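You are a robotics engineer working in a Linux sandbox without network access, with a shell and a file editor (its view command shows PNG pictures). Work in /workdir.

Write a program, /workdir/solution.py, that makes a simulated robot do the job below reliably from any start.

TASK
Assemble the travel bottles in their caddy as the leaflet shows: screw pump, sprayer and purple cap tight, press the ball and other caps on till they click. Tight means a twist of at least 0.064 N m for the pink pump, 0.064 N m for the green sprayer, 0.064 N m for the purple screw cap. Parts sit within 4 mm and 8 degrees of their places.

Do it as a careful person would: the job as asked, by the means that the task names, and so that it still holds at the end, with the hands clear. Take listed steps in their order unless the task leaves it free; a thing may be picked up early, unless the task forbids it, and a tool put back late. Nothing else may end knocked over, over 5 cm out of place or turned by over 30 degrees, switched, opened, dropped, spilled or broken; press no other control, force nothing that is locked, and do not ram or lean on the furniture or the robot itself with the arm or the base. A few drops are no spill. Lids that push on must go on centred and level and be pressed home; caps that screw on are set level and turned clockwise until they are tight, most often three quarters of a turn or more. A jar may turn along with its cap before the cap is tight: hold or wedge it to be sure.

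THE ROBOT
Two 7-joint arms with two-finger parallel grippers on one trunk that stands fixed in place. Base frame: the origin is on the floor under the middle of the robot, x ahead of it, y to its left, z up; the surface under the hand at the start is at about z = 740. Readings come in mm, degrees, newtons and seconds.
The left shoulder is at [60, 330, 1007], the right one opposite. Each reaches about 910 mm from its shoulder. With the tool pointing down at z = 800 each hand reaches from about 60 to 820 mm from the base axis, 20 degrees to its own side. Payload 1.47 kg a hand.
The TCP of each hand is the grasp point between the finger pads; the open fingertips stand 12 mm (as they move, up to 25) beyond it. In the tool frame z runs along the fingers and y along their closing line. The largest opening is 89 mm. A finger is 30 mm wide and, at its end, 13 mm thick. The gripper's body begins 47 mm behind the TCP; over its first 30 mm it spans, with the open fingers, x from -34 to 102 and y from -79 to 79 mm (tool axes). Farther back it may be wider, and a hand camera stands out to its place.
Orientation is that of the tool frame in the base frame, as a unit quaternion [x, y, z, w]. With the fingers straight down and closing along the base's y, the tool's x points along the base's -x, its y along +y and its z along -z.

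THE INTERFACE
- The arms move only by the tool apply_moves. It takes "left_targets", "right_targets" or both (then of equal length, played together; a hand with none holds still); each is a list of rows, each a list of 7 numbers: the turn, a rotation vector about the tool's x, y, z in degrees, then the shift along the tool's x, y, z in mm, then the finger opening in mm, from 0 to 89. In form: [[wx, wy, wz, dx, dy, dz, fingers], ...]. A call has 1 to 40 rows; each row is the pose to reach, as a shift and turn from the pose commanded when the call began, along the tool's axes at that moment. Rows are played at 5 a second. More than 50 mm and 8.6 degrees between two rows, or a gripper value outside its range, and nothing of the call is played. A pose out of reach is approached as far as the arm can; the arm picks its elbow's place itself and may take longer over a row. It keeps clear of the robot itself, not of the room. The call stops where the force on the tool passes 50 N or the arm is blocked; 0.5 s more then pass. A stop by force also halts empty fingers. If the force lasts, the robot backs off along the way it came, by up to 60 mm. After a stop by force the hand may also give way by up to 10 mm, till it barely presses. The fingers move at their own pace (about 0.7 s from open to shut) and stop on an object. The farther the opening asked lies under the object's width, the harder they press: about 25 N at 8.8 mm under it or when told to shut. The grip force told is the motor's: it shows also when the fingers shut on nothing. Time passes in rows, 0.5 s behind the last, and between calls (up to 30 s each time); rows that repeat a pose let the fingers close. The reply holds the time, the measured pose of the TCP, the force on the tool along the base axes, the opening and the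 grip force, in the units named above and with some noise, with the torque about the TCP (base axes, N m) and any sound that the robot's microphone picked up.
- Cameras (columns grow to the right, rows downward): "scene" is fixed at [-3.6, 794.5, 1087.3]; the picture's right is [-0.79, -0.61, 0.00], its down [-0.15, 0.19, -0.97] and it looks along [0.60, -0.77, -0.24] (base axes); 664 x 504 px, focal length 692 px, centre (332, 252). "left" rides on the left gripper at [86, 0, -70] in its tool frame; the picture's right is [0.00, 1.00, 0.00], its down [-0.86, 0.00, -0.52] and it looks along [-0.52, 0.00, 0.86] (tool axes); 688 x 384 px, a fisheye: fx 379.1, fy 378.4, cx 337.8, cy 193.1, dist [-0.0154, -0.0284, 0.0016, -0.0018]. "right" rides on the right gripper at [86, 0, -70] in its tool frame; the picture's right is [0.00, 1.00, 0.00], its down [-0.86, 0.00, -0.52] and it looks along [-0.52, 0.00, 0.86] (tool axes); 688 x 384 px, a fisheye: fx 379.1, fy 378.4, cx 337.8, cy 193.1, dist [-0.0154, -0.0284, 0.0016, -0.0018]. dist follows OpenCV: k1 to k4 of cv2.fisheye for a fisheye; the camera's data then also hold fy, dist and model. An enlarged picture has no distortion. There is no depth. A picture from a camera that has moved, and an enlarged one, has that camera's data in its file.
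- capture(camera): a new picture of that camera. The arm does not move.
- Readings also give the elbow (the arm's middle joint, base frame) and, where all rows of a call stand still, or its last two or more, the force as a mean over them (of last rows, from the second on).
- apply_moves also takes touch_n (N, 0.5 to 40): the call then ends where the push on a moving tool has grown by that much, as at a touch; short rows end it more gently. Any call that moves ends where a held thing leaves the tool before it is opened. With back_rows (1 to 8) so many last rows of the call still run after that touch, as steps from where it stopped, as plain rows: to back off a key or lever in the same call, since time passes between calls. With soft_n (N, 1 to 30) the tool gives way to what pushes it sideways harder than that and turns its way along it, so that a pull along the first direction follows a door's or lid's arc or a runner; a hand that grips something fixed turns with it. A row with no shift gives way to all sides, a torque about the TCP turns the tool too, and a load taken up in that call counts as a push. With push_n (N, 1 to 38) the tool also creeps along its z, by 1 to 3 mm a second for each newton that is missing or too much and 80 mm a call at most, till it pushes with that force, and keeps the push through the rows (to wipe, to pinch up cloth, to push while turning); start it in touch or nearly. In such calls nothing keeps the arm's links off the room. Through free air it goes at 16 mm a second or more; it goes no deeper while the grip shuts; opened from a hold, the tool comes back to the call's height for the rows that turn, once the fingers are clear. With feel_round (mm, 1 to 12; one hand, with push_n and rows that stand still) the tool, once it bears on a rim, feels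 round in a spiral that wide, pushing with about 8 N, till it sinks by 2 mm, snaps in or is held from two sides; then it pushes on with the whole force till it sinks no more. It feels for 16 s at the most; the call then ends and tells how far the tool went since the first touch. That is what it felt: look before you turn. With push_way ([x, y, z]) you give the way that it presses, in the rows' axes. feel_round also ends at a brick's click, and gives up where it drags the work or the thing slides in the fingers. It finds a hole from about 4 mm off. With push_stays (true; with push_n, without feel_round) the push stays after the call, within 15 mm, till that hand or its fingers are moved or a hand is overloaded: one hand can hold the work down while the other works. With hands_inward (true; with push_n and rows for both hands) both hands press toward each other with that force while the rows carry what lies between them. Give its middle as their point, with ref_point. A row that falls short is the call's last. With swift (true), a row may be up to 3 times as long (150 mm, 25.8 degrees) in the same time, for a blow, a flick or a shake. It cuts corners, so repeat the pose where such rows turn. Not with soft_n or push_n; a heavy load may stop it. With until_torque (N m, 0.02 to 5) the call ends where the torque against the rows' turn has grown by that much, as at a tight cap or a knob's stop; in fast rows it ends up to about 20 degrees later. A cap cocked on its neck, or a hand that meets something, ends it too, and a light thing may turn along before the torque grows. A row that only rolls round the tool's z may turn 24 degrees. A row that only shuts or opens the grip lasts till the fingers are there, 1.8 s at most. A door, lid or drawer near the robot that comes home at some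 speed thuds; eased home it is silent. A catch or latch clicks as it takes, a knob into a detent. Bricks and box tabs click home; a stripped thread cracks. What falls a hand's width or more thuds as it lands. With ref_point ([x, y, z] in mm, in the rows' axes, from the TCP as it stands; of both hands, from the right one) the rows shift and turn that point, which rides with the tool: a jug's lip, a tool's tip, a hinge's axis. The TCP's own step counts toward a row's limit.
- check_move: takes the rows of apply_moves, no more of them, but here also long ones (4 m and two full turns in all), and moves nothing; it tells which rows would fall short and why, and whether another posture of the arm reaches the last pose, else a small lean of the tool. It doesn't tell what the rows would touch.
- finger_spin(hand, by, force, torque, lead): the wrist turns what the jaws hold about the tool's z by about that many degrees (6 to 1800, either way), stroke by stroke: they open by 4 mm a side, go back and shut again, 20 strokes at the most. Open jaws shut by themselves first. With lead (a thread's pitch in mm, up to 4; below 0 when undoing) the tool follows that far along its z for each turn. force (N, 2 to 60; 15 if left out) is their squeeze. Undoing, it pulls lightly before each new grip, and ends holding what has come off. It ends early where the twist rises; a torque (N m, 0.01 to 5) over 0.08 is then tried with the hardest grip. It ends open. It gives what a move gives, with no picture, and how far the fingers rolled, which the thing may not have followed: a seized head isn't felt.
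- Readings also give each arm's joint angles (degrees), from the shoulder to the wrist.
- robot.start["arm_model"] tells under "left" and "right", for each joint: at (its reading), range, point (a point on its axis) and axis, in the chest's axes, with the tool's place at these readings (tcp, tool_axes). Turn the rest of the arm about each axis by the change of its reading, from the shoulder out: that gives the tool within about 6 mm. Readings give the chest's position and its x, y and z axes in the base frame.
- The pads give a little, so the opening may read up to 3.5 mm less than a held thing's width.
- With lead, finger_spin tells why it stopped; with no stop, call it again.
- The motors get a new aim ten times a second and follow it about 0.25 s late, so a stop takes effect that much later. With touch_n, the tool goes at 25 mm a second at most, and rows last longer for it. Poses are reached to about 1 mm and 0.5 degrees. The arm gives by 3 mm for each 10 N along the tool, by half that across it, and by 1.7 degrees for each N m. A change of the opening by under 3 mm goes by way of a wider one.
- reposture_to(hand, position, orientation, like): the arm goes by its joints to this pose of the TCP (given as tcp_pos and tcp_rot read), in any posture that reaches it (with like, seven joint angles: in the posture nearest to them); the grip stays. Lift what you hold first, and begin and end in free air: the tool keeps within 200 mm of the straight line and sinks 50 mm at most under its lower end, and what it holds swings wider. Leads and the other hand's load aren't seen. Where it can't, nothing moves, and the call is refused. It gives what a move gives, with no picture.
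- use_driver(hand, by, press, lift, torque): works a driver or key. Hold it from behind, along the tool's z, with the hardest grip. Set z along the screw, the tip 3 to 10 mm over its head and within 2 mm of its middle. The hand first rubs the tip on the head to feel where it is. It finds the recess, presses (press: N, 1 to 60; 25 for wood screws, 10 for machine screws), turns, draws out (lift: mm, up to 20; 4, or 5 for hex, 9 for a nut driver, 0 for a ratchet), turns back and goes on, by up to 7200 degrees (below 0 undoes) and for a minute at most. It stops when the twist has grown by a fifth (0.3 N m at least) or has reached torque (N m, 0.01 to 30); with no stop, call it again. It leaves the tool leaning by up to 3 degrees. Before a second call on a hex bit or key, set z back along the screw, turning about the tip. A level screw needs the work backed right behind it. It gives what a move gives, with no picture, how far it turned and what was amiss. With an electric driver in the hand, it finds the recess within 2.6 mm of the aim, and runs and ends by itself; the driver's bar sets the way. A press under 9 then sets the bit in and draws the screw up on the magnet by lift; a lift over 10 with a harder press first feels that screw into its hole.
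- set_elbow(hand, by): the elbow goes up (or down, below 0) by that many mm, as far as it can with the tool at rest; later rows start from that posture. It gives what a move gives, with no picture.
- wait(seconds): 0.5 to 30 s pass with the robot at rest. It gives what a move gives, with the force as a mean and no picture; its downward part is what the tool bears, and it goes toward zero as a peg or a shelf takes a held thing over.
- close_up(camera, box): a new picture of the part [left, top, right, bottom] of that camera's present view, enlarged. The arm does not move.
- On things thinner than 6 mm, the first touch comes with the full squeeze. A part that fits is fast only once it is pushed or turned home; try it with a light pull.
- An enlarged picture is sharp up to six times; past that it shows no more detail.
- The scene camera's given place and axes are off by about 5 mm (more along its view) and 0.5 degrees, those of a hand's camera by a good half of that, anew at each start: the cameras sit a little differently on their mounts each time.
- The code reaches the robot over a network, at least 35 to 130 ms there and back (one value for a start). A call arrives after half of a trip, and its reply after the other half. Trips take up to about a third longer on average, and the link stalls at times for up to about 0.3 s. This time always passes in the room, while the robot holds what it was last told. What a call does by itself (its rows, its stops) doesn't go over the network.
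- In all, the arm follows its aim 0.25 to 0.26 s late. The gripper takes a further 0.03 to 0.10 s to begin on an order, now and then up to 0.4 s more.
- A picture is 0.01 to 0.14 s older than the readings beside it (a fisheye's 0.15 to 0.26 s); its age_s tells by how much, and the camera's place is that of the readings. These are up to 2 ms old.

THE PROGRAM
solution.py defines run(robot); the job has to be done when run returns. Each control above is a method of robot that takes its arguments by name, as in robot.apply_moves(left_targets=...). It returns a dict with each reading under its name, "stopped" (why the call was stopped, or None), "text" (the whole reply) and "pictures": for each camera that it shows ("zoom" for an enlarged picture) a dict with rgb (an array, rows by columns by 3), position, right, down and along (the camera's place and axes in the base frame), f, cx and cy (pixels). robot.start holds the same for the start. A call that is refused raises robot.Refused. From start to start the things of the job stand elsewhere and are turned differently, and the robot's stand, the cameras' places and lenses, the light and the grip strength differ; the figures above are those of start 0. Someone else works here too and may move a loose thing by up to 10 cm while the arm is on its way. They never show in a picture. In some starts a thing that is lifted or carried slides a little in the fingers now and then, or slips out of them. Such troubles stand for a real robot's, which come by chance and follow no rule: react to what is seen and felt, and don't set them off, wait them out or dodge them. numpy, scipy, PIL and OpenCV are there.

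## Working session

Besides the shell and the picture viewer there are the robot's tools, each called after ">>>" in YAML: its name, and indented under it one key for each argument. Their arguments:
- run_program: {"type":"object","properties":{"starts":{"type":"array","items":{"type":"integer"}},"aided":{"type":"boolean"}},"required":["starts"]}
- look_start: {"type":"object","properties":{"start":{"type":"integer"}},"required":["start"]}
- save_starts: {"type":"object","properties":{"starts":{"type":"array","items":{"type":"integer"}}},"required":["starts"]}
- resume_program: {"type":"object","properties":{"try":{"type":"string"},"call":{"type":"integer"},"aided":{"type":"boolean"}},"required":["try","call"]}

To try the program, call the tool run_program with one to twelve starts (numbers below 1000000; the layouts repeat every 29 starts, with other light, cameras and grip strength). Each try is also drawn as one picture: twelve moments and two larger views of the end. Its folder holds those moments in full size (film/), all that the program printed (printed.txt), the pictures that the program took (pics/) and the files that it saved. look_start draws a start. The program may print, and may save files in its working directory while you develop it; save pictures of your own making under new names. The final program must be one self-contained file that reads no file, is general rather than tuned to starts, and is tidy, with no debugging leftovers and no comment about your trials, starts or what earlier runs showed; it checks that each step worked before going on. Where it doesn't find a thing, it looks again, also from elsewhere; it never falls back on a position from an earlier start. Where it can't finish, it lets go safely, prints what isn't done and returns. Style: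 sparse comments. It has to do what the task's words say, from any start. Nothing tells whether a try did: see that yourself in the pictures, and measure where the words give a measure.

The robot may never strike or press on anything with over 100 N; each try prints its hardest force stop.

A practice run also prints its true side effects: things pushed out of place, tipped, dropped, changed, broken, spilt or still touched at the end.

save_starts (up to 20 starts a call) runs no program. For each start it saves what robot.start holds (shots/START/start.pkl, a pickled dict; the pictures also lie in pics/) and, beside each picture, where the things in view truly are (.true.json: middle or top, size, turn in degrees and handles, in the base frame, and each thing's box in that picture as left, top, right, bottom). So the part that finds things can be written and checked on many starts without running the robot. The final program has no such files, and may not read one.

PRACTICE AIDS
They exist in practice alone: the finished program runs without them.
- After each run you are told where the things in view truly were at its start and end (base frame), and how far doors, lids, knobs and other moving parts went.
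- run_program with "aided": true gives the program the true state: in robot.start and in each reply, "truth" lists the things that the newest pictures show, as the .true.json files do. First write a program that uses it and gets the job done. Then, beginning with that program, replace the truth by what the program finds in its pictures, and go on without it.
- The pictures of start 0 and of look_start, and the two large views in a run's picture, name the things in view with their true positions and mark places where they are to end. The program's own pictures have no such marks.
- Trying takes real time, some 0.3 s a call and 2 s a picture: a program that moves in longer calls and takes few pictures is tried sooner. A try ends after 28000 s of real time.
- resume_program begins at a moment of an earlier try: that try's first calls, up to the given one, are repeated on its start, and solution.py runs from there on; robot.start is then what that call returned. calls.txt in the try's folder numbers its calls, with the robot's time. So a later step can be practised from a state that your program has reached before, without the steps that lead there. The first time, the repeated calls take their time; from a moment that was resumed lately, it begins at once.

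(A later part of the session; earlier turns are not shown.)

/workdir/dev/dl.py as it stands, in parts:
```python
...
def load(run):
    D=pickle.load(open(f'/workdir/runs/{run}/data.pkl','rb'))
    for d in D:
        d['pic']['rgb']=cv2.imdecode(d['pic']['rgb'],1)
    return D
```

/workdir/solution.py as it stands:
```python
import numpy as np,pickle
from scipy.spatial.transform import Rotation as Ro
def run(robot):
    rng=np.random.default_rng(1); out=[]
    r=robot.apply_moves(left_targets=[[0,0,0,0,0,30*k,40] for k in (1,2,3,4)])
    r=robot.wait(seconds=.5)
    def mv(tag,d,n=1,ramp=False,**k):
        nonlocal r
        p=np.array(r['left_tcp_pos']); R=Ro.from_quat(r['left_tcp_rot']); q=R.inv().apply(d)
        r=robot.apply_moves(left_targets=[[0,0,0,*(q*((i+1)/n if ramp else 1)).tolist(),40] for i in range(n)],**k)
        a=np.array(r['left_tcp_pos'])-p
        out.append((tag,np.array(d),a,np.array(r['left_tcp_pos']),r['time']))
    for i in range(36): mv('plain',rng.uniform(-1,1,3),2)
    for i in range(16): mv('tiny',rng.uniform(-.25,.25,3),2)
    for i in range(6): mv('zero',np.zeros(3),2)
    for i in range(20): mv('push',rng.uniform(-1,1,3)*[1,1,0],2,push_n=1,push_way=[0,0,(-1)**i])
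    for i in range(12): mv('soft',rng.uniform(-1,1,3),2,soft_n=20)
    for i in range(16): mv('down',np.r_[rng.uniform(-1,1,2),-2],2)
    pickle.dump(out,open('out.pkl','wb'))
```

```bash
cd /workdir; python3 - <<'E'
import pickle,glob,numpy as np
np.set_printoptions(precision=2,suppress=True,linewidth=200)
o=pickle.load(open(sorted(glob.glob('runs/*/out.pkl'))[-1],'rb'))
for tag in('plain','tiny','zero','push','soft','down'):
    D=np.array([x[1] for x in o if x[0]==tag]); A=np.array([x[2] for x in o if x[0]==tag]); E=A-D
    print(tag,'err std',E.std(0),'mean',E.mean(0),'lag1',[round(np.corrcoef(E[1:,k],E[:-1,k])[0,1],2) for k in range(3)],'cum',np.cumsum(E,0).std(0))
    if tag in('plain','tiny','push'):
        for k in range(2): print('  ',np.polyfit(D[:,k],A[:,k],1), np.polyfit(np.sign(D[1:,k])-np.sign(D[:-1,k]),E[1:,k],1))
print(np.array([np.r_[x[1],x[2]-x[1]] for x in o if x[0]=='plain'])[:14]); print(np.array([np.r_[x[1],x[2]-x[1]] for x in o if x[0]=='tiny'])[:10]);print(np.array([np.r_[x[1],x[2]-x[1]] for x in o if x[0]=='push'])[:10])
E
```

```text
plain err std [0.42 0.48 0.47] mean [ 0.01 -0.02  0.  ] lag1 [np.float64(-0.41), np.float64(-0.79), np.float64(-0.56)] cum [0.35 0.32 0.38]
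   [0.83 0.  ] [-0.1   0.01]
   [ 0.81 -0.03] [-0.05  0.01]
tiny err std [0.23 0.18 0.24] mean [-0.05  0.02 -0.03] lag1 [np.float64(-0.33), np.float64(0.09), np.float64(0.13)] cum [0.27 0.18 0.34]
   [ 0.29 -0.01] [-0.01 -0.04]
   [-0.18 -0.02] [-0.06  0.  ]
zero err std [0. 0. 0.] mean [0. 0. 0.] lag1 [np.float64(nan), np.float64(nan), np.float64(nan)] cum [0. 0. 0.]
push err std [0.37 0.48 1.08] mean [0.03 0.02 0.02] lag1 [np.float64(-0.55), np.float64(-0.32), np.float64(-0.97)] cum [0.25 0.35 0.57]
   [0.87 0.03] [0.05 0.  ]
   [1.06 0.01] [0.05 0.  ]
soft err std [0.38 0.29 0.55] mean [-0.1  -0.01  0.01] lag1 [np.float64(-0.65), np.float64(-0.42), np.float64(-0.33)] cum [0.37 0.24 0.37]
down err std [0.48 0.44 0.26] mean [ 0.02 -0.02 -0.03] lag1 [np.float64(-0.52), np.float64(-0.49), np.float64(-0.62)] cum [0.31 0.28 0.32]
[[ 0.02  0.9  -0.71 -0.22 -1.   -0.29]
 [ 0.9  -0.38 -0.15  0.6   0.68  0.15]
 [ 0.66 -0.18  0.1   0.24 -0.62  0.  ]
 [-0.94  0.51  0.08 -0.46  0.79 -0.18]
 [-0.34  0.58 -0.39  0.24 -0.78 -0.71]
 [-0.09 -0.73 -0.19  0.09  0.63  0.29]
 [-0.59 -0.48  0.5  -0.01 -0.22 -0.5 ]
 [-0.44 -0.03  0.96 -0.06  0.33  0.54]
 [ 0.92  0.45  0.08 -0.92 -0.35 -0.08]
 [-0.45 -0.68  0.94  0.55  0.78 -0.04]
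 [ 0.03 -0.77  0.25 -0.13 -1.23  0.45]
 [ 0.55  0.23  0.83  0.05  0.77 -0.73]
 [-0.92  0.06 -0.08  0.12 -0.46  0.38]
 [-0.88  0.28  0.71  0.18  0.52  0.19]]
[[ 0.25 -0.13 -0.12 -0.25  0.23  0.12]
 [-0.21 -0.12  0.13  0.21  0.02 -0.13]
 [ 0.1  -0.19 -0.06 -0.2   0.29 -0.84]
 [-0.04  0.08 -0.02  0.04 -0.08  0.02]
 [ 0.04  0.17  0.11 -0.04 -0.17 -0.11]
 [-0.07 -0.03 -0.07 -0.53  0.13  0.07]
 [-0.2  -0.15 -0.11  0.3   0.25  0.11]
 [-0.09 -0.09  0.04  0.09 -0.01 -0.04]
 [ 0.24  0.14  0.15 -0.24 -0.14 -0.15]
 [ 0.13  0.05  0.21 -0.13 -0.05 -0.21]]
[[-0.62 -0.22 -0.    0.52  0.32 -1.  ]
 [ 0.68 -0.22  0.   -0.68  0.22  0.9 ]
 [ 0.25  0.39  0.    0.15  0.71 -0.8 ]
 [-0.38 -0.21  0.    0.28 -0.59  1.3 ]
 [-0.6   0.98  0.   -0.2  -0.28 -1.1 ]
 [-0.28  0.28 -0.    0.18 -0.28  1.3 ]
 [-0.24  0.01 -0.    0.44  0.19 -1.4 ]
 [-0.01  0.94 -0.   -0.49  0.46  0.8 ]
 [ 0.5  -0.11 -0.    0.2  -0.39 -0.4 ]
 [ 0.81 -0.97 -0.   -0.11  0.17  0.8 ]]
numpy/lib/_function_base_impl.py:3065: RuntimeWarning: invalid value encountered in divide
  c /= stddev[:, None]
```

View /workdir/runs/017_start59/film.png

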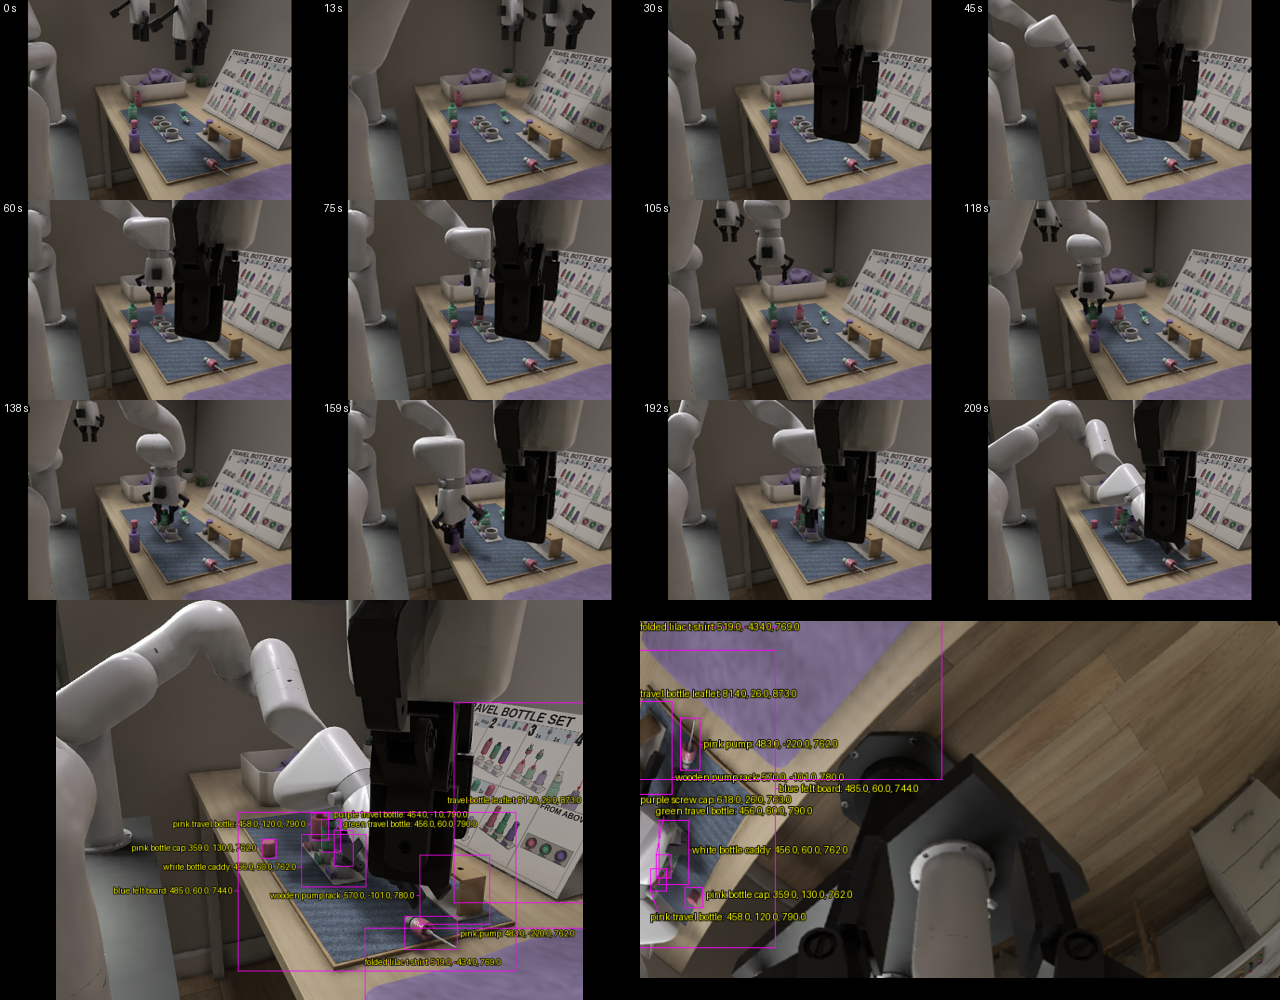

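```bash
cd /workdir/dev; ls -la; wc -l p*.py; cat build.py
```

```text
total 41108
drwxr-xr-x 3 agent agent    4096 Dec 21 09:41 .
drwxr-xr-x 7 agent agent    4096 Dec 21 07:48 ..
drwxr-xr-x 2 agent agent    4096 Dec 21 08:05 __pycache__
-rw-r--r-- 1 agent agent     352 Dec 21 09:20 build.py
-rw-r--r-- 1 agent agent     662 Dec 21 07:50 cat.py
-rw-r--r-- 1 agent agent    3348 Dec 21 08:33 collect.py
-rw-r--r-- 1 agent agent    5941 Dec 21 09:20 devwrap.py
-rw-r--r-- 1 agent agent     192 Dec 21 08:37 dl.py
-rw-r--r-- 1 agent agent    2122 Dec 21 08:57 ex.py
-rw-r--r-- 1 agent agent     909 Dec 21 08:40 fake.py
-rw-r--r-- 1 agent agent     903 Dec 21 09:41 fk.py
-rw-r--r-- 1 agent agent    3829 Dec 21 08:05 lib0.py
-rw-r--r-- 1 agent agent 2966748 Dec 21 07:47 m_left_0.png
-rw-r--r-- 1 agent agent 3089197 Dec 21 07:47 m_left_16.png
-rw-r--r-- 1 agent agent 1890292 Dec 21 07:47 m_left_24.png
-rw-r--r-- 1 agent agent 2967092 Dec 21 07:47 m_left_8.png
-rw-r--r-- 1 agent agent 2926752 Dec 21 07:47 m_right_0.png
-rw-r--r-- 1 agent agent 2982915 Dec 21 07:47 m_right_16.png
-rw-r--r-- 1 agent agent 1808602 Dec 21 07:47 m_right_24.png
-rw-r--r-- 1 agent agent 2940808 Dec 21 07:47 m_right_8.png
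-rw-r--r-- 1 agent agent 2842263 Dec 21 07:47 m_scene_0.png
-rw-r--r-- 1 agent agent 2844491 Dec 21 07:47 m_scene_12.png
-rw-r--r-- 1 agent agent 2974725 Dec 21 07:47 m_scene_18.png
-rw-r--r-- 1 agent agent 2435336 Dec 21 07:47 m_scene_24.png
-rw-r--r-- 1 agent agent 3019717 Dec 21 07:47 m_scene_6.png
-rw-r--r-- 1 agent agent     676 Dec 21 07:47 mont.py
-rw-r--r-- 1 agent agent   10580 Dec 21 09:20 p1_arm.py
-rw-r--r-- 1 agent agent    5503 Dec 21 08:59 p2_shapes.py
-rw-r--r-- 1 agent agent   10951 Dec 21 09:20 p3_view.py
-rw-r--r-- 1 agent agent    4226 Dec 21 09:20 p4_things.py
-rw-r--r-- 1 agent agent   12444 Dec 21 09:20 p5_scene.py
-rw-r--r-- 1 agent agent    6122 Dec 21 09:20 p6_plan.py
-rw-r--r-- 1 agent agent   15533 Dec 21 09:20 p7_job.py
-rw-r--r-- 1 agent agent    1547 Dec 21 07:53 rect.py
-rw-r--r-- 1 agent agent    1273 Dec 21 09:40 show.py
-rw-r--r-- 1 agent agent     738 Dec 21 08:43 t1.py
-rw-r--r-- 1 agent agent    1159 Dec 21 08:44 t2.py
-rw-r--r-- 1 agent agent     998 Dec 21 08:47 t3.py
-rw-r--r-- 1 agent agent     880 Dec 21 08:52 t4.py
-rw-r--r-- 1 agent agent     667 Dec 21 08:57 t5.py
-rw-r--r-- 1 agent agent    1092 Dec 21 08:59 t6.py
-rw-r--r-- 1 agent agent     972 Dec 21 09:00 t7.py
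-rw-r--r-- 1 agent agent     501 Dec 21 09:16 t8.py
-rw-r--r-- 1 agent agent    2350 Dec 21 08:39 t_cal.py
-rw-r--r-- 1 agent agent    1563 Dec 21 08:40 t_col.py
-rw-r--r-- 1 agent agent     701 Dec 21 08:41 t_col2.py
-rw-r--r-- 1 agent agent     269 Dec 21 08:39 truth.py
-rw-r--r-- 1 agent agent 2364925 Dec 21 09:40 v.png
-rw-r--r-- 1 agent agent 3801456 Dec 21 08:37 v1.png
-rw-r--r-- 1 agent agent      44 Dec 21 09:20 x_survey.py
  255 p1_arm.py
  126 p2_shapes.py
  214 p3_view.py
   91 p4_things.py
  247 p5_scene.py
  121 p6_plan.py
  350 p7_job.py
 1404 total
import sys,glob
s=''.join(open(f).read() for f in sorted(glob.glob('/workdir/dev/p[1-9]_*.py')))
if 'final' not in sys.argv:
    for a in sys.argv[1:]: s+='\n'+open(f'/workdir/dev/{a}.py').read()
    s+=open('/workdir/dev/devwrap.py').read()
compile(s,'solution.py','exec'); open('/workdir/solution.py','w').write(s); print(len(s.split('\n')),'lines')
```

```bash
cd /workdir/dev; cat p1_arm.py p2_shapes.py
```

```text
"""Assembles the travel bottle set: bottles into the caddy, pump, sprayer, ball, screw cap, press caps."""
import copy
import functools

import cv2
import numpy as np
from scipy import ndimage
from scipy.optimize import least_squares
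from scipy.spatial import ConvexHull
from scipy.spatial.transform import Rotation

UP = np.array([0.0, 0.0, 1.0])
DOWN_TOOL = np.diag([-1.0, 1.0, -1.0])
LENS = np.array([86.0, 0.0, -70.0])
ARM_REACH = 636.0
TABLE = 740.0

# log(red / green) and log(blue / green), with white at zero
CHROMA = {'white': (0.0, 0.0), 'felt': (-0.11, 0.14), 'wood': (0.10, -0.16), 'pink': (0.44, 0.17),
          'green': (-0.42, -0.15), 'purple': (0.16, 0.40), 'lilac': (0.11, 0.26)}
LAYERS = [*CHROMA, 'dark', 'light']
CUPS = {'pink': -59.5, 'green': 0.0, 'purple': 59.5}
HOLDER = (-75.5, 0.0, 11.0)
SLANTS = (0, 20, -20, 35, -35, 45, -45, 55, -55, 70, -70, 90, -90, 110, -110, 135, -135, 160, -160, 180)
# hand poses of a survey: x and y from the board's middle, z, the camera's bearing, the lean
SURVEY = ((30, 200, 1050, -90, 0), (140, 150, 1060, 0, 0), (-100, 150, 1060, 0, 30), (-120, 290, 1020, 90, 0))
COMFORT = 8.0
PRESS, SCREW_PUSH, TIGHT = 16.0, 13.0, 0.10


class Trouble(Exception):
    """A step did not go as planned."""


def unit(v):
    v = np.asarray(v, float)
    return v / np.sqrt((v * v).sum(-1, keepdims=True) + 1e-18)


def cross(a, b):
    return a.take([1, 2, 0], -1) * b.take([2, 0, 1], -1) - a.take([2, 0, 1], -1) * b.take([1, 2, 0], -1)


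def turn(rotvec):
    return Rotation.from_rotvec(rotvec, degrees=True).as_matrix()


def rotvec(matrix):
    return Rotation.from_matrix(matrix).as_rotvec(degrees=True)


def heading(degrees):
    a = np.radians(degrees)
    return np.stack([np.cos(a), np.sin(a), np.zeros_like(a)], -1)


def bearing(v):
    return np.degrees(np.arctan2(v[..., 1], v[..., 0]))


def wrap(degrees):
    return (degrees + 180.0) % 360.0 - 180.0


def angle(a, b):
    return np.degrees(np.arccos(np.clip(np.sum(unit(a) * unit(b), -1), -1, 1)))


def swing(a, b):
    """Rotation vector of the shortest turn from direction a to direction b."""
    return unit(cross(a, b)) * np.asarray(angle(a, b))[..., None]


def attitude(yaw, lean=(0.0, 0.0, 0.0)):
    """Tool axes: pointing down with the camera towards the bearing yaw, then leant by a rotation vector."""
    return turn(lean) @ turn(np.multiply.outer(np.asarray(yaw) - 180.0, UP)) @ DOWN_TOOL


def yaw_and_lean(R):
    lean = swing(-UP, R[..., :, 2])
    return bearing(np.einsum('...ji,...j->...i', turn(lean), R[..., :, 0])), lean


def fingertip(opening):
    """How far the fingertips stand beyond the TCP; they swing on 55 mm links."""
    return np.sqrt(55.0 ** 2 - (opening / 2 - 9.0) ** 2) - 30.0


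class Arm:
    def __init__(self, job, side):
        self.job, self.robot, self.side = job, job.robot, side
        self.sign = 1.0 if side == 'left' else -1.0
        start = self.robot.start
        self.shoulder = np.array(start['chest position']) + start['arm_model'][side]['point'][0]
        self.aim_p, self.aim_R = self.pose()
        self.opening = 89.0
        self.mount, self.cast = np.zeros(6), np.zeros(2)
        self.first_view = View(self, start['pictures'][side])
        self.part = self.load = None

    def reading(self, name):
        return self.job.reply[f'{self.side}_{name}']

    def pose(self):
        return np.array(self.reading('tcp_pos')), Rotation.from_quat(self.reading('tcp_rot')).as_matrix()

    def outward(self, p):
        return bearing(np.asarray(p) - self.shoulder)

    def stretch(self, p, R):
        """Distance from the shoulder to the wrist for a tool pose."""
        z = R[..., :, 2]
        d = p - 247.0 * z - self.shoulder
        along = np.sum(d * z, -1)
        across = np.linalg.norm(d - along[..., None] * z, axis=-1)
        return np.hypot(across - 76.0, along)

    def wrist(self, p, R, near=0.0):
        """The camera's bearing from the outward direction; the last joint ends at about half a turn."""
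        return near + wrap(yaw_and_lean(R)[0] - self.outward(p) - near)

    def wrist_now(self):
        return self.wrist(self.aim_p, self.aim_R, self.sign * self.reading('joint angles')[6])

    def drawn_in(self, p, R, least=0.0):
        """The point, moved towards the shoulder till it is in easy reach."""
        points = p - np.arange(least, 400.0, 10.0)[:, None] * heading(self.outward(p))
        return points[np.argmax(self.stretch(points, R) < ARM_REACH - 12)]

    def path(self, goals, step=48.0):
        """Poses from the present aim through the goals, never turning through the last joint's stop."""
        p0, R0, w0 = self.aim_p, self.aim_R, self.wrist_now()
        poses = []
        for p1, R1 in goals:
            w1 = self.wrist(p1, R1, w0)
            if abs(w1) > 172 and abs(w1) > abs(w0) + 5:
                w1 = wrap(w1)
            yaw0, yaw1 = self.outward(p0) + w0, self.outward(p1) + w1
            lean0, lean1 = yaw_and_lean(R0)[1], yaw_and_lean(R1)[1]
            tilt = np.linalg.norm(lean1 - lean0)
            n = int(max(np.linalg.norm(p1 - p0) / step, tilt / 6.0)) + 1
            spare = np.sqrt(max((8.0 * n) ** 2 - tilt ** 2, 0.0)) * (1.0 if tilt < 1 else 0.7)
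            roll = np.sign(yaw1 - yaw0) * max(abs(yaw1 - yaw0) - spare, 0.0)
            if abs(roll) > 16:
                rolls = int(abs(roll) / 23.0) + 1
            else:
                n, roll, rolls = n + int(np.ceil(abs(roll) / 4.0)), 0.0, 0
            first = p0[2] >= p1[2] - 20 and abs(w1) < abs(w0) or p0[2] > p1[2] + 20
            if first:
                poses += [(p0, attitude(yaw0 + roll * k / rolls, lean0)) for k in range(1, rolls + 1)]
            a, b = (yaw0 + roll, yaw1) if first else (yaw0, yaw1 - roll)
            for t in np.arange(1, n + 1) / n:
                poses.append((p0 + t * (p1 - p0), attitude(a + t * (b - a), lean0 + t * (lean1 - lean0))))
            if not first:
                poses += [(p1, attitude(b + roll * k / rolls, lean1)) for k in range(1, rolls + 1)]
            p0, R0, w0 = p1, R1, w1
        return poses

    def rows(self, poses):
        return [[*rotvec(self.aim_R.T @ R).tolist(), *(self.aim_R.T @ (p - self.aim_p)).tolist(), float(self.opening)]
                for p, R in poses]

    def can_follow(self, poses):
        picked = poses[::-(len(poses) // 40 + 1)][::-1]
        try:
            reply = self.robot.check_move(**{f'{self.side}_targets': self.rows(picked)})
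        except self.robot.Refused:
            return False
        return 'fall short' not in reply['text']

    def play(self, poses, **options):
        """Runs the poses; returns why they were cut short, or None."""
        for k in range(0, len(poses), 40):
            chunk = poses[k:k + 40]
            reply = self.job.call('apply_moves', **{f'{self.side}_targets': self.rows(chunk)}, **options)
            cut = self.arrived(chunk[-1], reply, 'push_n' in options)
            if cut:
                return cut
        return None

    def arrived(self, goal, reply, pushed=False):
        """Keeps track of the commanded pose, which the rows of the next call start from."""
        p, R = self.pose()
        cut = reply['stopped'] or ('out of reach' if f'{self.side} hand out of reach' in reply['text'] else None)
        self.aim_p, self.aim_R = goal
        if cut or pushed:
            self.aim_p = p
            if angle(R[:, 0], self.aim_R[:, 0]) > 0.5 or angle(R[:, 2], self.aim_R[:, 2]) > 1.0:
                self.aim_R = R
        elif np.linalg.norm(self.reading('contact_force')) < 2.5:
            miss = p - self.aim_p
            self.aim_p = self.aim_p + np.where(abs(miss) > 3.0, 0.8, 0.2) * miss
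            slant = rotvec(R @ self.aim_R.T)
            self.aim_R = turn(slant * (1.0 if np.linalg.norm(slant) > 1.0 else 0.3)) @ self.aim_R
        return cut

    def go(self, p=None, R=None, step=48.0, **options):
        goal = (self.aim_p if p is None else np.asarray(p, float), self.aim_R if R is None else R)
        return self.play(self.path([goal], step), **options)

    def steer(self, p, R=None, **options):
        """Like go, but reckoned from where the tool really is."""
        now_p, now_R = self.pose()
        return self.go(self.aim_p + p - now_p, None if R is None else R @ now_R.T @ self.aim_R, **options)

    def trim(self, p, tolerance=0.5):
        for _ in range(6):
            miss = p - self.pose()[0]
            if np.linalg.norm(miss * [1, 1, 0.5]) < tolerance:
                return
            self.play([(self.aim_p + miss, self.aim_R)] * 2)

    def rolled(self, degrees, step=23.0):
        count = int(np.ceil(abs(degrees) / step))
        return [(self.aim_p, self.aim_R @ turn(degrees * k / count * UP)) for k in range(1, count + 1)]

    def push(self, force, rows, **options):
        """Creeps straight down with that force."""
        return self.play([(self.aim_p, self.aim_R)] * min(int(rows), 40), push_n=force,
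                         push_way=(-self.aim_R[2]).tolist(), **options)

    def grip(self, opening):
        self.opening = opening
        self.play([(self.aim_p, self.aim_R)])
        return self.reading('width')

    def grips(self, part):
        return -4.0 < self.reading('width') - 2 * part.radius < 2.5

    def held(self):
        p, R = self.pose()
        return self.load.at(p + R @ self.load.p, R @ self.load.R)

    def hold(self, part):
        """Notes how a part lies in the hand; the pads centre it."""
        p, R = self.pose()
        axis = unit(R.T @ part.axis * [1, 0, 1])
        centre = R.T @ (part.centre - p) * [1, 0, 1]
        self.load = part.at(centre - axis * part.middle[2], upright(axis))

    def points(self):
        hand = hand_points(max(round(self.opening), 25))
        return hand if self.load is None else np.concatenate([hand, self.load.point(self.load.corners[::3])])

    def look(self, points=None):
        """A picture from the hand camera, enlarged to the points if there are any."""
        self.job.call('wait', seconds=0.5)
        if points is None:
            return View(self, self.job.call('capture', camera=self.side)['pictures'][self.side])
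        (p, R), first = self.pose(), self.first_view
        pixels, size = first.project(first.p + (points - p) @ R @ first.R.T), first.rgb.shape[1::-1]
        low = np.clip(pixels.min(0) - 30, 0, np.subtract(size, 60))
        high = np.clip(pixels.max(0) + 30, low + 60, size)
        reply = self.job.call('close_up', camera=self.side, box=[int(v) for v in (*low, *high)])
        return View(self, reply['pictures']['zoom'])


def within(points, low, high):
    x, y, z = np.moveaxis(points, -1, 0)
    return (x > low[0]) & (x < high[0]) & (y > low[1]) & (y < high[1]) & (z > low[2]) & (z < high[2])


class Solid:
    """A convex piece of a thing. 'dark' and 'light' are flat marks, such as a mouth; no colour means not looked for."""

    def __init__(self, colour, corners):
        self.colour, self.corners = colour, np.array(corners, float)
        self.planes = np.unique(ConvexHull(self.corners).equations.round(4), axis=0)
        self.low, self.high = self.corners.min(0), self.corners.max(0)

    def gap(self, points, far):
        """Distance of points from the piece, up to far; negative inside."""
        gaps = np.full(points.shape[:-1], far, np.float32)
        near = within(points, self.low - far, self.high + far)
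        gaps[near] = np.minimum((points[near] @ self.planes[:, :3].T + self.planes[:, 3]).max(-1), far)
        return gaps

    def hit(self, eye, rays):
        rate = rays @ self.planes[:, :3].T + 1e-12
        t = -(self.planes[:, :3] @ eye + self.planes[:, 3]) / rate
        enter, leave = np.where(rate < 0, t, 0.0).max(-1), np.where(rate > 0, t, np.inf).min(-1)
        return np.where(enter < leave, enter, np.inf)

    def outline(self, eye, spacing):
        """Points of the silhouette as seen from eye, and their outward normals."""
        d = self.corners - eye
        along = unit(unit(d).mean(0))
        a = unit(cross(along, np.array([0.31, 0.83, 0.46])))
        flat = d @ np.array([a, cross(along, a)]).T / np.maximum(d @ along, 1.0)[:, None]
        order = cv2.convexHull(flat.astype(np.float32), returnPoints=False)[:, 0]
        start, edge = d[order], d[np.roll(order, -1)] - d[order]
        normal = cross(edge, start)
        length = np.linalg.norm(normal, axis=1) / np.linalg.norm(start, axis=1)
        normal = unit(normal) * np.sign(-normal @ along)[:, None]
        ends = np.cumsum(length)
        count = int(ends[-1] / spacing) + 4
        s = (np.arange(count) + 0.5) * ends[-1] / count
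        k = np.searchsorted(ends, s)
        return eye + start[k] + edge[k] * (1 - (ends[k] - s) / length[k])[:, None], normal[k]


def round_solid(colour, *rings, at=(0.0, 0.0)):
    circle = heading(np.arange(0.0, 360.0, 15.0)) * 1.005
    return Solid(colour, np.concatenate([circle * r + [*at, z] for z, r in rings]))


def disc(colour, z, r, at=(0.0, 0.0)):
    return round_solid(colour, (z - 0.05, r), (z + 0.05, r), at=at)


def box(colour, xs, ys, zs):
    return Solid(colour, [(x, y, z) for x in xs for y in ys for z in zs])


def rounded_rectangle(half_x, half_y, radius, z):
    directions = heading(np.arange(11.25, 360.0, 22.5))
    return np.sign(directions) * [half_x - radius, half_y - radius, 0] + directions * radius + z * UP


class Thing:
    """A rigid thing; p and R place its own frame, whose z is up when it stands as it should."""

    def __init__(self, name, solids, spacing=2.5):
        self.name, self.solids, self.spacing = name, solids, spacing
        self.body = [s for s in solids if s.colour not in ('dark', 'light')]
        self.corners = np.concatenate([s.corners for s in self.body])
        self.middle = (self.corners.min(0) + self.corners.max(0)) / 2
        self.size = np.linalg.norm(self.corners - self.middle, axis=1).max()
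        self.p, self.R = None, np.eye(3)

    @property
    def axis(self):
        return self.R[:, 2]

    @property
    def centre(self):
        return self.point(self.middle)

    def point(self, local):
        return self.p + np.asarray(local, float) @ self.R.T

    def local(self, points):
        return (points - self.p) @ self.R

    def at(self, p, R):
        twin = copy.copy(self)
        twin.p, twin.R = np.array(p, float), R
        return twin

    def gap(self, points, far=20.0):
        corners = self.point(self.corners)
        gaps = np.full(points.shape[:-1], far, np.float32)
        near = within(points, corners.min(0) - far, corners.max(0) + far)
        if near.any():
            local = self.local(points[near])
            gaps[near] = np.min([s.gap(local, far) for s in self.body], 0)
        return gaps

    def hides(self, eye, points):
        rays, d = points - eye, self.centre - eye
        if np.linalg.norm(cross(unit(rays), d), axis=-1).min(initial=np.inf) > self.size:
            return np.zeros(len(points), bool)
        return np.min([s.hit(self.local(eye), rays @ self.R) for s in self.body], 0) < 0.99

    def outline(self, view, others=()):
        """The edges that show in a view: points, outward normals and the colour inside."""
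        eye = self.local(view.eye)
        solids = [s for s in self.solids if s.colour]
        pieces = [s.outline(eye, self.spacing) for s in solids]
        points, normals = (np.concatenate(column) for column in zip(*pieces))
        colours = np.repeat([LAYERS.index(s.colour) for s in solids], [len(p) for p, _ in pieces])
        rays = points + 0.8 * normals - eye
        shown = np.ones(len(points), bool)
        for solid in (s for s in self.body if s.colour):
            t = solid.hit(eye, rays)
            shown &= np.where(colours == LAYERS.index(solid.colour), np.isinf(t), t > 1 - 2.5 / np.linalg.norm(eye))
        points, normals = self.point(points), normals @ self.R.T
        shown &= view.clear(points)
        for other in others:
            shown[shown] = ~other.hides(view.eye, (points + 0.8 * normals)[shown])
        return points[shown], normals[shown], colours[shown]
```

```bash
cd /workdir/dev; cat p3_view.py p4_things.py
```

```text
class View:
    """One picture of a hand camera."""

    def __init__(self, arm, picture):
        self.arm, self.rgb = arm, picture['rgb']
        self.given_eye = np.array(picture['position'])
        self.given_axes = np.array([picture[k] for k in ('right', 'down', 'along')])
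        self.p, self.R = arm.pose()
        self.focal = np.array([picture['f'], picture.get('fy', picture['f'])])
        self.centre = np.array([picture['cx'], picture['cy']])
        self.dist = np.array(picture['dist'], float) if picture.get('model') == 'fisheye' else None
        self.layers = {}
        self.place()
        self.mask = np.zeros(self.rgb.shape[:2], np.uint8)
        self.mask[4:-4, 4:-4] = 255
        for corners in finger_boxes(arm.reading('width')):
            uv = self.project(self.p + corners @ self.R.T).clip(-5000, 5000).astype(np.int32)
            cv2.fillConvexPoly(self.mask, cv2.convexHull(uv), 0)

    def place(self):
        self.eye = self.given_eye + self.R @ self.arm.mount[:3]
        self.axes = self.given_axes @ turn(self.R @ self.arm.mount[3:]).T

    def project(self, points):
        d = np.asarray(points - self.eye, np.float32).reshape(-1, 3)
        x, y, z = self.axes.astype(np.float32) @ d.T
        if self.dist is None:
            scale = 1 / np.maximum(z, 1e-3)
        else:
            r = np.sqrt(x * x + y * y + 1e-9)
            t = np.minimum(np.arctan2(r, z), 1.25)
            (k1, k2, k3, k4), s = self.dist.tolist(), t * t
            scale = t * (1 + s * (k1 + s * (k2 + s * (k3 + s * k4)))) / r
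        (fx, fy), (cx, cy) = self.focal.tolist(), self.centre.tolist()
        return np.stack([x * scale * fx + cx, y * scale * fy + cy], -1).reshape(*np.shape(points)[:-1], 2)

    def ground(self, pixels, z):
        q = (np.asarray(pixels, float) - self.centre) / self.focal
        if self.dist is not None:
            q = cv2.fisheye.undistortPoints(q.reshape(-1, 1, 2), np.eye(3), self.dist).reshape(q.shape)
        d = np.concatenate([q, np.ones_like(q[..., :1])], -1) @ self.axes
        return self.eye + d * (z - self.eye[2]) / np.minimum(d[..., 2:], -1e-3)

    def pixel_size(self, point):
        return np.linalg.norm(point - self.eye) / self.focal[0]

    def sample(self, image, points):
        uv = self.project(points).reshape(-1, 2)
        padded = np.resize(uv, (len(uv) // 512 + 1, 512, 2))
        values = cv2.remap(image, padded, None, cv2.INTER_LINEAR, borderMode=cv2.BORDER_REPLICATE)
        return values.ravel()[:len(uv)].reshape(points.shape[:-1])

    def clear(self, points):
        return self.sample(self.mask, points) > 250

    def logs(self):
        return np.log(cv2.GaussianBlur(self.rgb.astype(np.float32), (0, 0), 0.7) + 8.0)

    def layer(self, colour):
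        """Each pixel's share of a colour, or its darkness or lightness, from 0 to 255."""
        if colour not in self.layers:
            logs = self.logs()
            if colour in ('dark', 'light'):
                share = (logs.mean(-1) - 2.6) / 3.0
                share = share if colour == 'light' else 1 - share
            else:
                chroma = logs[..., ::2] - logs[..., 1:2] - self.arm.cast.astype(np.float32)
                own = np.array(CHROMA[colour], np.float32)
                rivals = [np.array(c, np.float32) for name, c in CHROMA.items()
                          if name not in (colour, 'lilac') and {name, colour} != {'lilac', 'purple'}]
                share = 2 * np.min([(chroma - c) @ ((own - c) / np.sum((own - c) ** 2)) for c in rivals], 0) - 0.5
            self.layers[colour] = (share.clip(0, 1) * 255).astype(np.uint8)
        return self.layers[colour]

    def share(self, colour, points):
        return self.sample(self.layer(colour), points) / (50.0 if colour in ('dark', 'light') else 255.0)

    def shares(self, colours, points):
        """Like share, with a layer's number for each entry of the first axis."""
        values = np.zeros(points.shape[:-1], np.float32)
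        for k in np.unique(colours):
            values[colours == k] = self.share(LAYERS[k], points[colours == k])
        return values


def finger_boxes(opening):
    tip, w = fingertip(opening), opening / 2
    spans = ((16.0, (w - 0.5, w + 15.0), (tip - 42.0, tip + 1.0)), (14.0, (w, w + 36.0), (-48.0, tip - 30.0)))
    return [np.array([(x, side * y, z) for x in (-half, half) for y in ys for z in zs])
            for half, ys, zs in spans for side in (-1, 1)]


def colour_cast(views):
    """The camera's chroma of white, from the blue felt and the table in its pictures."""
    logs = np.concatenate([v.logs()[::3, ::3].reshape(-1, 3) for v in views])
    logs = logs[(logs[:, 1] > 4.1) & (logs.max(1) < 5.5)]
    edges = np.arange(-0.605, 0.61, 0.01)
    counts = ndimage.gaussian_filter(np.histogram2d(*(logs[:, ::2] - logs[:, 1:2]).T, [edges, edges])[0], 1.0)
    both = (counts * np.roll(counts, (-20, 29), (0, 1)) ** 0.3)[35:59, 63:85]
    felt = np.array(np.unravel_index(both.argmax(), both.shape)) + [-25, 3]
    return felt / 100.0 - CHROMA['felt']


def felt_matches(views, board):
    """Pixel pairs that show the same spot of the felt in two views."""
    grid = board.point(np.stack([*np.mgrid[-300:300, -160:160], np.zeros((600, 320))], -1))
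    maps = []
    for view in views:
        light = view.sample(view.logs().mean(-1), grid)
        felt = (ndimage.uniform_filter(view.share('felt', grid), 5) > 0.5) & view.clear(grid)
        maps.append((cv2.GaussianBlur(light, (0, 0), 0.8) - cv2.GaussianBlur(light, (0, 0), 3.0),
                     cv2.erode(felt.astype(np.uint8), np.ones((37, 37)))))
    matches = []
    for i, j in zip(*np.triu_indices(len(views), 1)):
        spots = np.argwhere((maps[i][1] & maps[j][1])[34:-34:16, 34:-34:16]) * 16 + 34
        pairs = []
        for r, c in spots[::len(spots) // 30 + 1]:
            fit = cv2.matchTemplate(maps[j][0][r - 34:r + 35, c - 34:c + 35], maps[i][0][r - 16:r + 17, c - 16:c + 17],
                                    cv2.TM_CCOEFF_NORMED)
            a, b = np.unravel_index(fit.argmax(), fit.shape)
            if fit[a, b] > 0.45 and 0 < a < 36 and 0 < b < 36:
                shift = [a - 18 + peak(*fit[a - 1:a + 2, b]), b - 18 + peak(*fit[a, b - 1:b + 2]), 0]
                pairs.append((grid[r, c], grid[r, c] + board.R @ shift))
        if pairs:
            pairs = np.array(pairs)
            matches.append((views[i], views[i].project(pairs[:, 0]), views[j], views[j].project(pairs[:, 1])))
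    return matches


def peak(before, top, after):
    return (after - before) / np.maximum(2 * (2 * top - before - after), 1e-6)


def calibrate(arms, views, board):
    """Finds how the cameras really sit on the hands, and the height of the felt."""
    matches = felt_matches(views, board)
    height = board.p[2]

    def misses(x):
        for arm, mount in zip(arms, x[:-1].reshape(-1, 6)):
            arm.mount = mount * [1, 1, 1, 0.1, 0.1, 0.1]
        for view in views:
            view.place()
        gaps = [(a.ground(u, height + x[-1]) - b.ground(v, height + x[-1]))[:, :2].ravel() for a, u, b, v in matches]
        return np.concatenate(gaps + [0.1 * x])

    best = least_squares(misses, np.zeros(6 * len(arms) + 1), loss='soft_l1', f_scale=0.3, max_nfev=30).x
    misses(best)
    board.p[2] = height + best[-1]


def edges(thing, view, reach, others=()):
    """For each edge point of the thing: the offset to the best edge in the picture, and that edge's contrast."""
    points, normals, colours = thing.outline(view, others)
    if not len(points):
        return points, normals, np.zeros(0), np.zeros(0)
    step = reach / 8
    wide = int(np.clip(np.ceil(2.5 * view.pixel_size(thing.centre) / step), 3, 24))
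    offsets = (np.arange(-9 - wide, 9 + wide) + 0.5) * step
    sums = np.pad(view.shares(colours, points[:, None] + offsets[:, None] * normals[:, None]), ((0, 0), (1, 0))).cumsum(1)
    contrast = (2 * sums[:, wide:-wide] - sums[:, :-2 * wide] - sums[:, 2 * wide:]) / wide
    k = (contrast * (1 - 0.3 * np.linspace(-1, 1, 19) ** 2))[:, 1:-1].argmax(1) + 1
    before, top, after = (contrast[np.arange(len(k)), k + d] for d in (-1, 0, 1))
    return points, normals, (k - 9 + peak(before, top, after).clip(-1, 1)) * step, top.clip(0, 1)


def fit(thing, views, reaches=(6, 4, 2.5, 1.5), shift=10.0, twist=15.0, others=(), axes=np.eye(3)):
    """Moves the thing onto its edges in the views. shift and twist: how far it may be off, along and about the axes."""
    loose = np.concatenate([np.broadcast_to(shift, 3), np.radians(np.broadcast_to(twist, 3)), [0.25]])
    moved = np.zeros(7)
    for reach in reaches:
        centre = thing.centre
        found = [edges(thing, view, reach, others) for view in views]
        points, normals, offset, contrast = (np.concatenate(column) for column in zip(*found))
        noise = np.concatenate([np.full(len(f[0]), 0.3 + v.pixel_size(centre)) for f, v in zip(found, views)])
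        rows = np.column_stack([normals @ axes, cross(points - centre, normals) @ axes, np.ones(len(points))])
        step, moved[6] = np.zeros(7), 0.0
        for tolerance in (1.0, 0.5, 0.3):
            weight = (contrast / noise) ** 2 / (1 + ((offset - rows @ step) / (tolerance * reach)) ** 2)
            step = np.linalg.solve((rows.T * weight) @ rows + np.diag(loose ** -2.0),
                                   (rows.T * weight) @ offset - moved / loose ** 2)
        moved += step
        rotation = turn(np.degrees(axes @ step[3:6]))
        thing.p, thing.R = centre + axes @ step[:3] + rotation @ (thing.p - centre), rotation @ thing.R
    return likeness(thing, views, others)


def likeness(thing, views, others=(), reach=1.0):
    """How well the thing's edges show where it is thought to be, from 0 to 1."""
    contrast = np.concatenate([edges(thing, view, reach, others)[3] for view in views] + [np.zeros(8)])
    return contrast.mean()


def sweep(thing, views, turns, shifts, blur, keep=1):
    """The best of many placings of the thing: turned to each of turns about its centre, then shifted."""
    centre, tried = thing.centre, []
    for R in turns:
        twin = thing.at(centre - R @ thing.middle, R)
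        twin.spacing = thing.spacing * 2.5
        total, count = np.zeros(len(shifts)), 8
        for view in views:
            points, normals, colours = twin.outline(view)
            probes = points[:, None, None] + shifts[:, None] + np.array([[-blur], [blur]]) * normals[:, None, None]
            values = view.shares(colours, probes)
            total, count = total + (values[..., 0] - values[..., 1]).clip(-0.3, 1).sum(0), count + len(points)
        tried.append((total.max() / count, thing.at(twin.p + shifts[total.argmax()], R)))
    return [twin for _, twin in sorted(tried, key=lambda pair: -pair[0])[:keep]]


def lattice(half, step, heights=(0.0,)):
    line = np.arange(-half, half + 0.1, step)
    return np.array([(x, y, z) for x in line for y in line for z in heights])


class Part(Thing):
    """A round part. Its origin is the middle of its lower end (for a pump, of its collar).

    grip: the stretch of its axis that the fingers may hold. entry, rest, home: its heights over the cup's floor
    where it begins to fit, where it sits loosely, and where it is fast."""

    def __init__(self, name, kind, colour, solids, radius, grip, heights, cup=None, screws=False):
        super().__init__(name, solids)
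        self.kind, self.colour, self.cup, self.screws = kind, colour, cup or colour, screws
        self.radius, self.grip = radius, grip
        self.entry, self.rest, self.home = heights
        self.middle = np.mean(grip) * UP
        self.size = np.linalg.norm(self.corners - self.middle, axis=1).max()


def make_bottle(colour):
    solids = [round_solid(colour, (0, 16.5), (0.5, 17), (59, 17), (62, 14)), round_solid(colour, (62, 8.5), (76, 8.5)),
              disc('dark', 76, 6)]
    return Part(f'{colour} bottle', 'bottle', colour, solids, 17.0, (2.0, 59.0), (24.0, 0.0, 0.0))


def make_pump(name, colour, head):
    solids = [round_solid(colour, (0, 12.5), (17.5, 12.5)), round_solid('white', (-50.5, 1.6), (-8, 1.6)),
              round_solid('white', (-9, 1.6), (-5.5, 3.4), (0, 3.4)), round_solid('white', (17.5, 9.6), (24.5, 9.6)),
              round_solid('white', (head[0], 6.2), (head[1], 6.2))]
    return Part(name, 'pump', colour, solids, 12.5, (0.0, 17.5), (76.0, 69.5, 64.3), screws=True)


def make_cap(name, colour, height, screws=False):
    solids = [round_solid(colour, (0, 12.5), (height - 1.5, 12.5), (height, 11.0)), disc('dark', 0, 10.0)]
    heights = (76.0, 70.0, 64.3) if screws else (88.8, 82.5, 81.8)
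    return Part(name, 'cap', colour, solids, 12.5, (0.0, height - 1.5), heights, screws=screws)


def make_ball():
    solids = [round_solid('white', (7, 7.5), (15, 7.5), (18, 5.5)), round_solid('white', (0, 5.8), (7, 5.8))]
    return Part('roller ball', 'ball', 'white', solids, 7.5, (7.0, 16.0), (76.0, 69.0, 69.0), cup='purple')


def make_steps():
    """The parts, in the steps of the leaflet."""
    return [[make_bottle(colour) for colour in CUPS],
            [make_pump('pink pump', 'pink', (29.5, 39.5)), make_pump('green sprayer', 'green', (24.5, 37.5))],
            [make_ball()], [make_cap('purple screw cap', 'purple', 31.0, screws=True)],
            [make_cap('green cap', 'green', 26.0), make_cap('pink cap', 'pink', 28.0)]]


def make_caddy():
    solids = [box('white', (-92, 92), (-28, 28), (0, 4))]
    for colour, x in CUPS.items():
        solids += [round_solid('white', (4, 21), (28, 21), at=(x, 0)), box(colour, (x - 14, x + 14), (-26, -23), (4, 15)),
                   disc('light', 28, 21, at=(x, 0)), disc('dark', 28, 18, at=(x, 0))]
    return Thing('caddy', solids, 3.5)


def make_board():
    return Thing('board', [box('felt', (-277.0, 277.0), (-137.0, 137.0), (-0.2, 0.0))], 12.0)


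def make_rack():
    return Thing('rack', [box('white', (-95.5, 95.5), (-28, 28), (0, 4)), box('wood', (-30, 88), (-20, 20), (60, 64)),
                          box('wood', (-30, -25), (-20, 20), (4, 60)), box('wood', (83, 88), (-20, 20), (4, 60)),
                          round_solid('wood', (4, 10), (18, 10), at=HOLDER[:2])], 4.0)


def make_leaflet():
    return Thing('leaflet', [Solid('white', [(x, y, z) for y in (-210, 210) for x, z in ((0, 0), (96, 265), (192, 0))])], 12.0)


def make_basket():
    return Thing('basket', [Solid('white', np.concatenate([rounded_rectangle(150, 120, 25, 0),
                                                           rounded_rectangle(155, 125, 30, 90)])),
                            round_solid(None, (80, 95), (120, 80), (148, 40), at=(22, 8))], 12.0)


def make_shirt():
    return Thing('shirt', [box('lilac', (-172, 172), (-138, 138), (0, 39))], 12.0)


def upright(axis):
    """Axes of a round part whose own axis points the given way."""
    return turn(swing(UP, unit(axis) + [1e-6, 0, 0]))


def joined(things):
    """Several things as one, in the frame of the first."""
    first = things[0]
    solids = [Solid(s.colour, first.local(t.point(s.corners))) for t in things for s in t.solids]
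    return Thing(first.name, solids, first.spacing).at(first.p, first.R)
```

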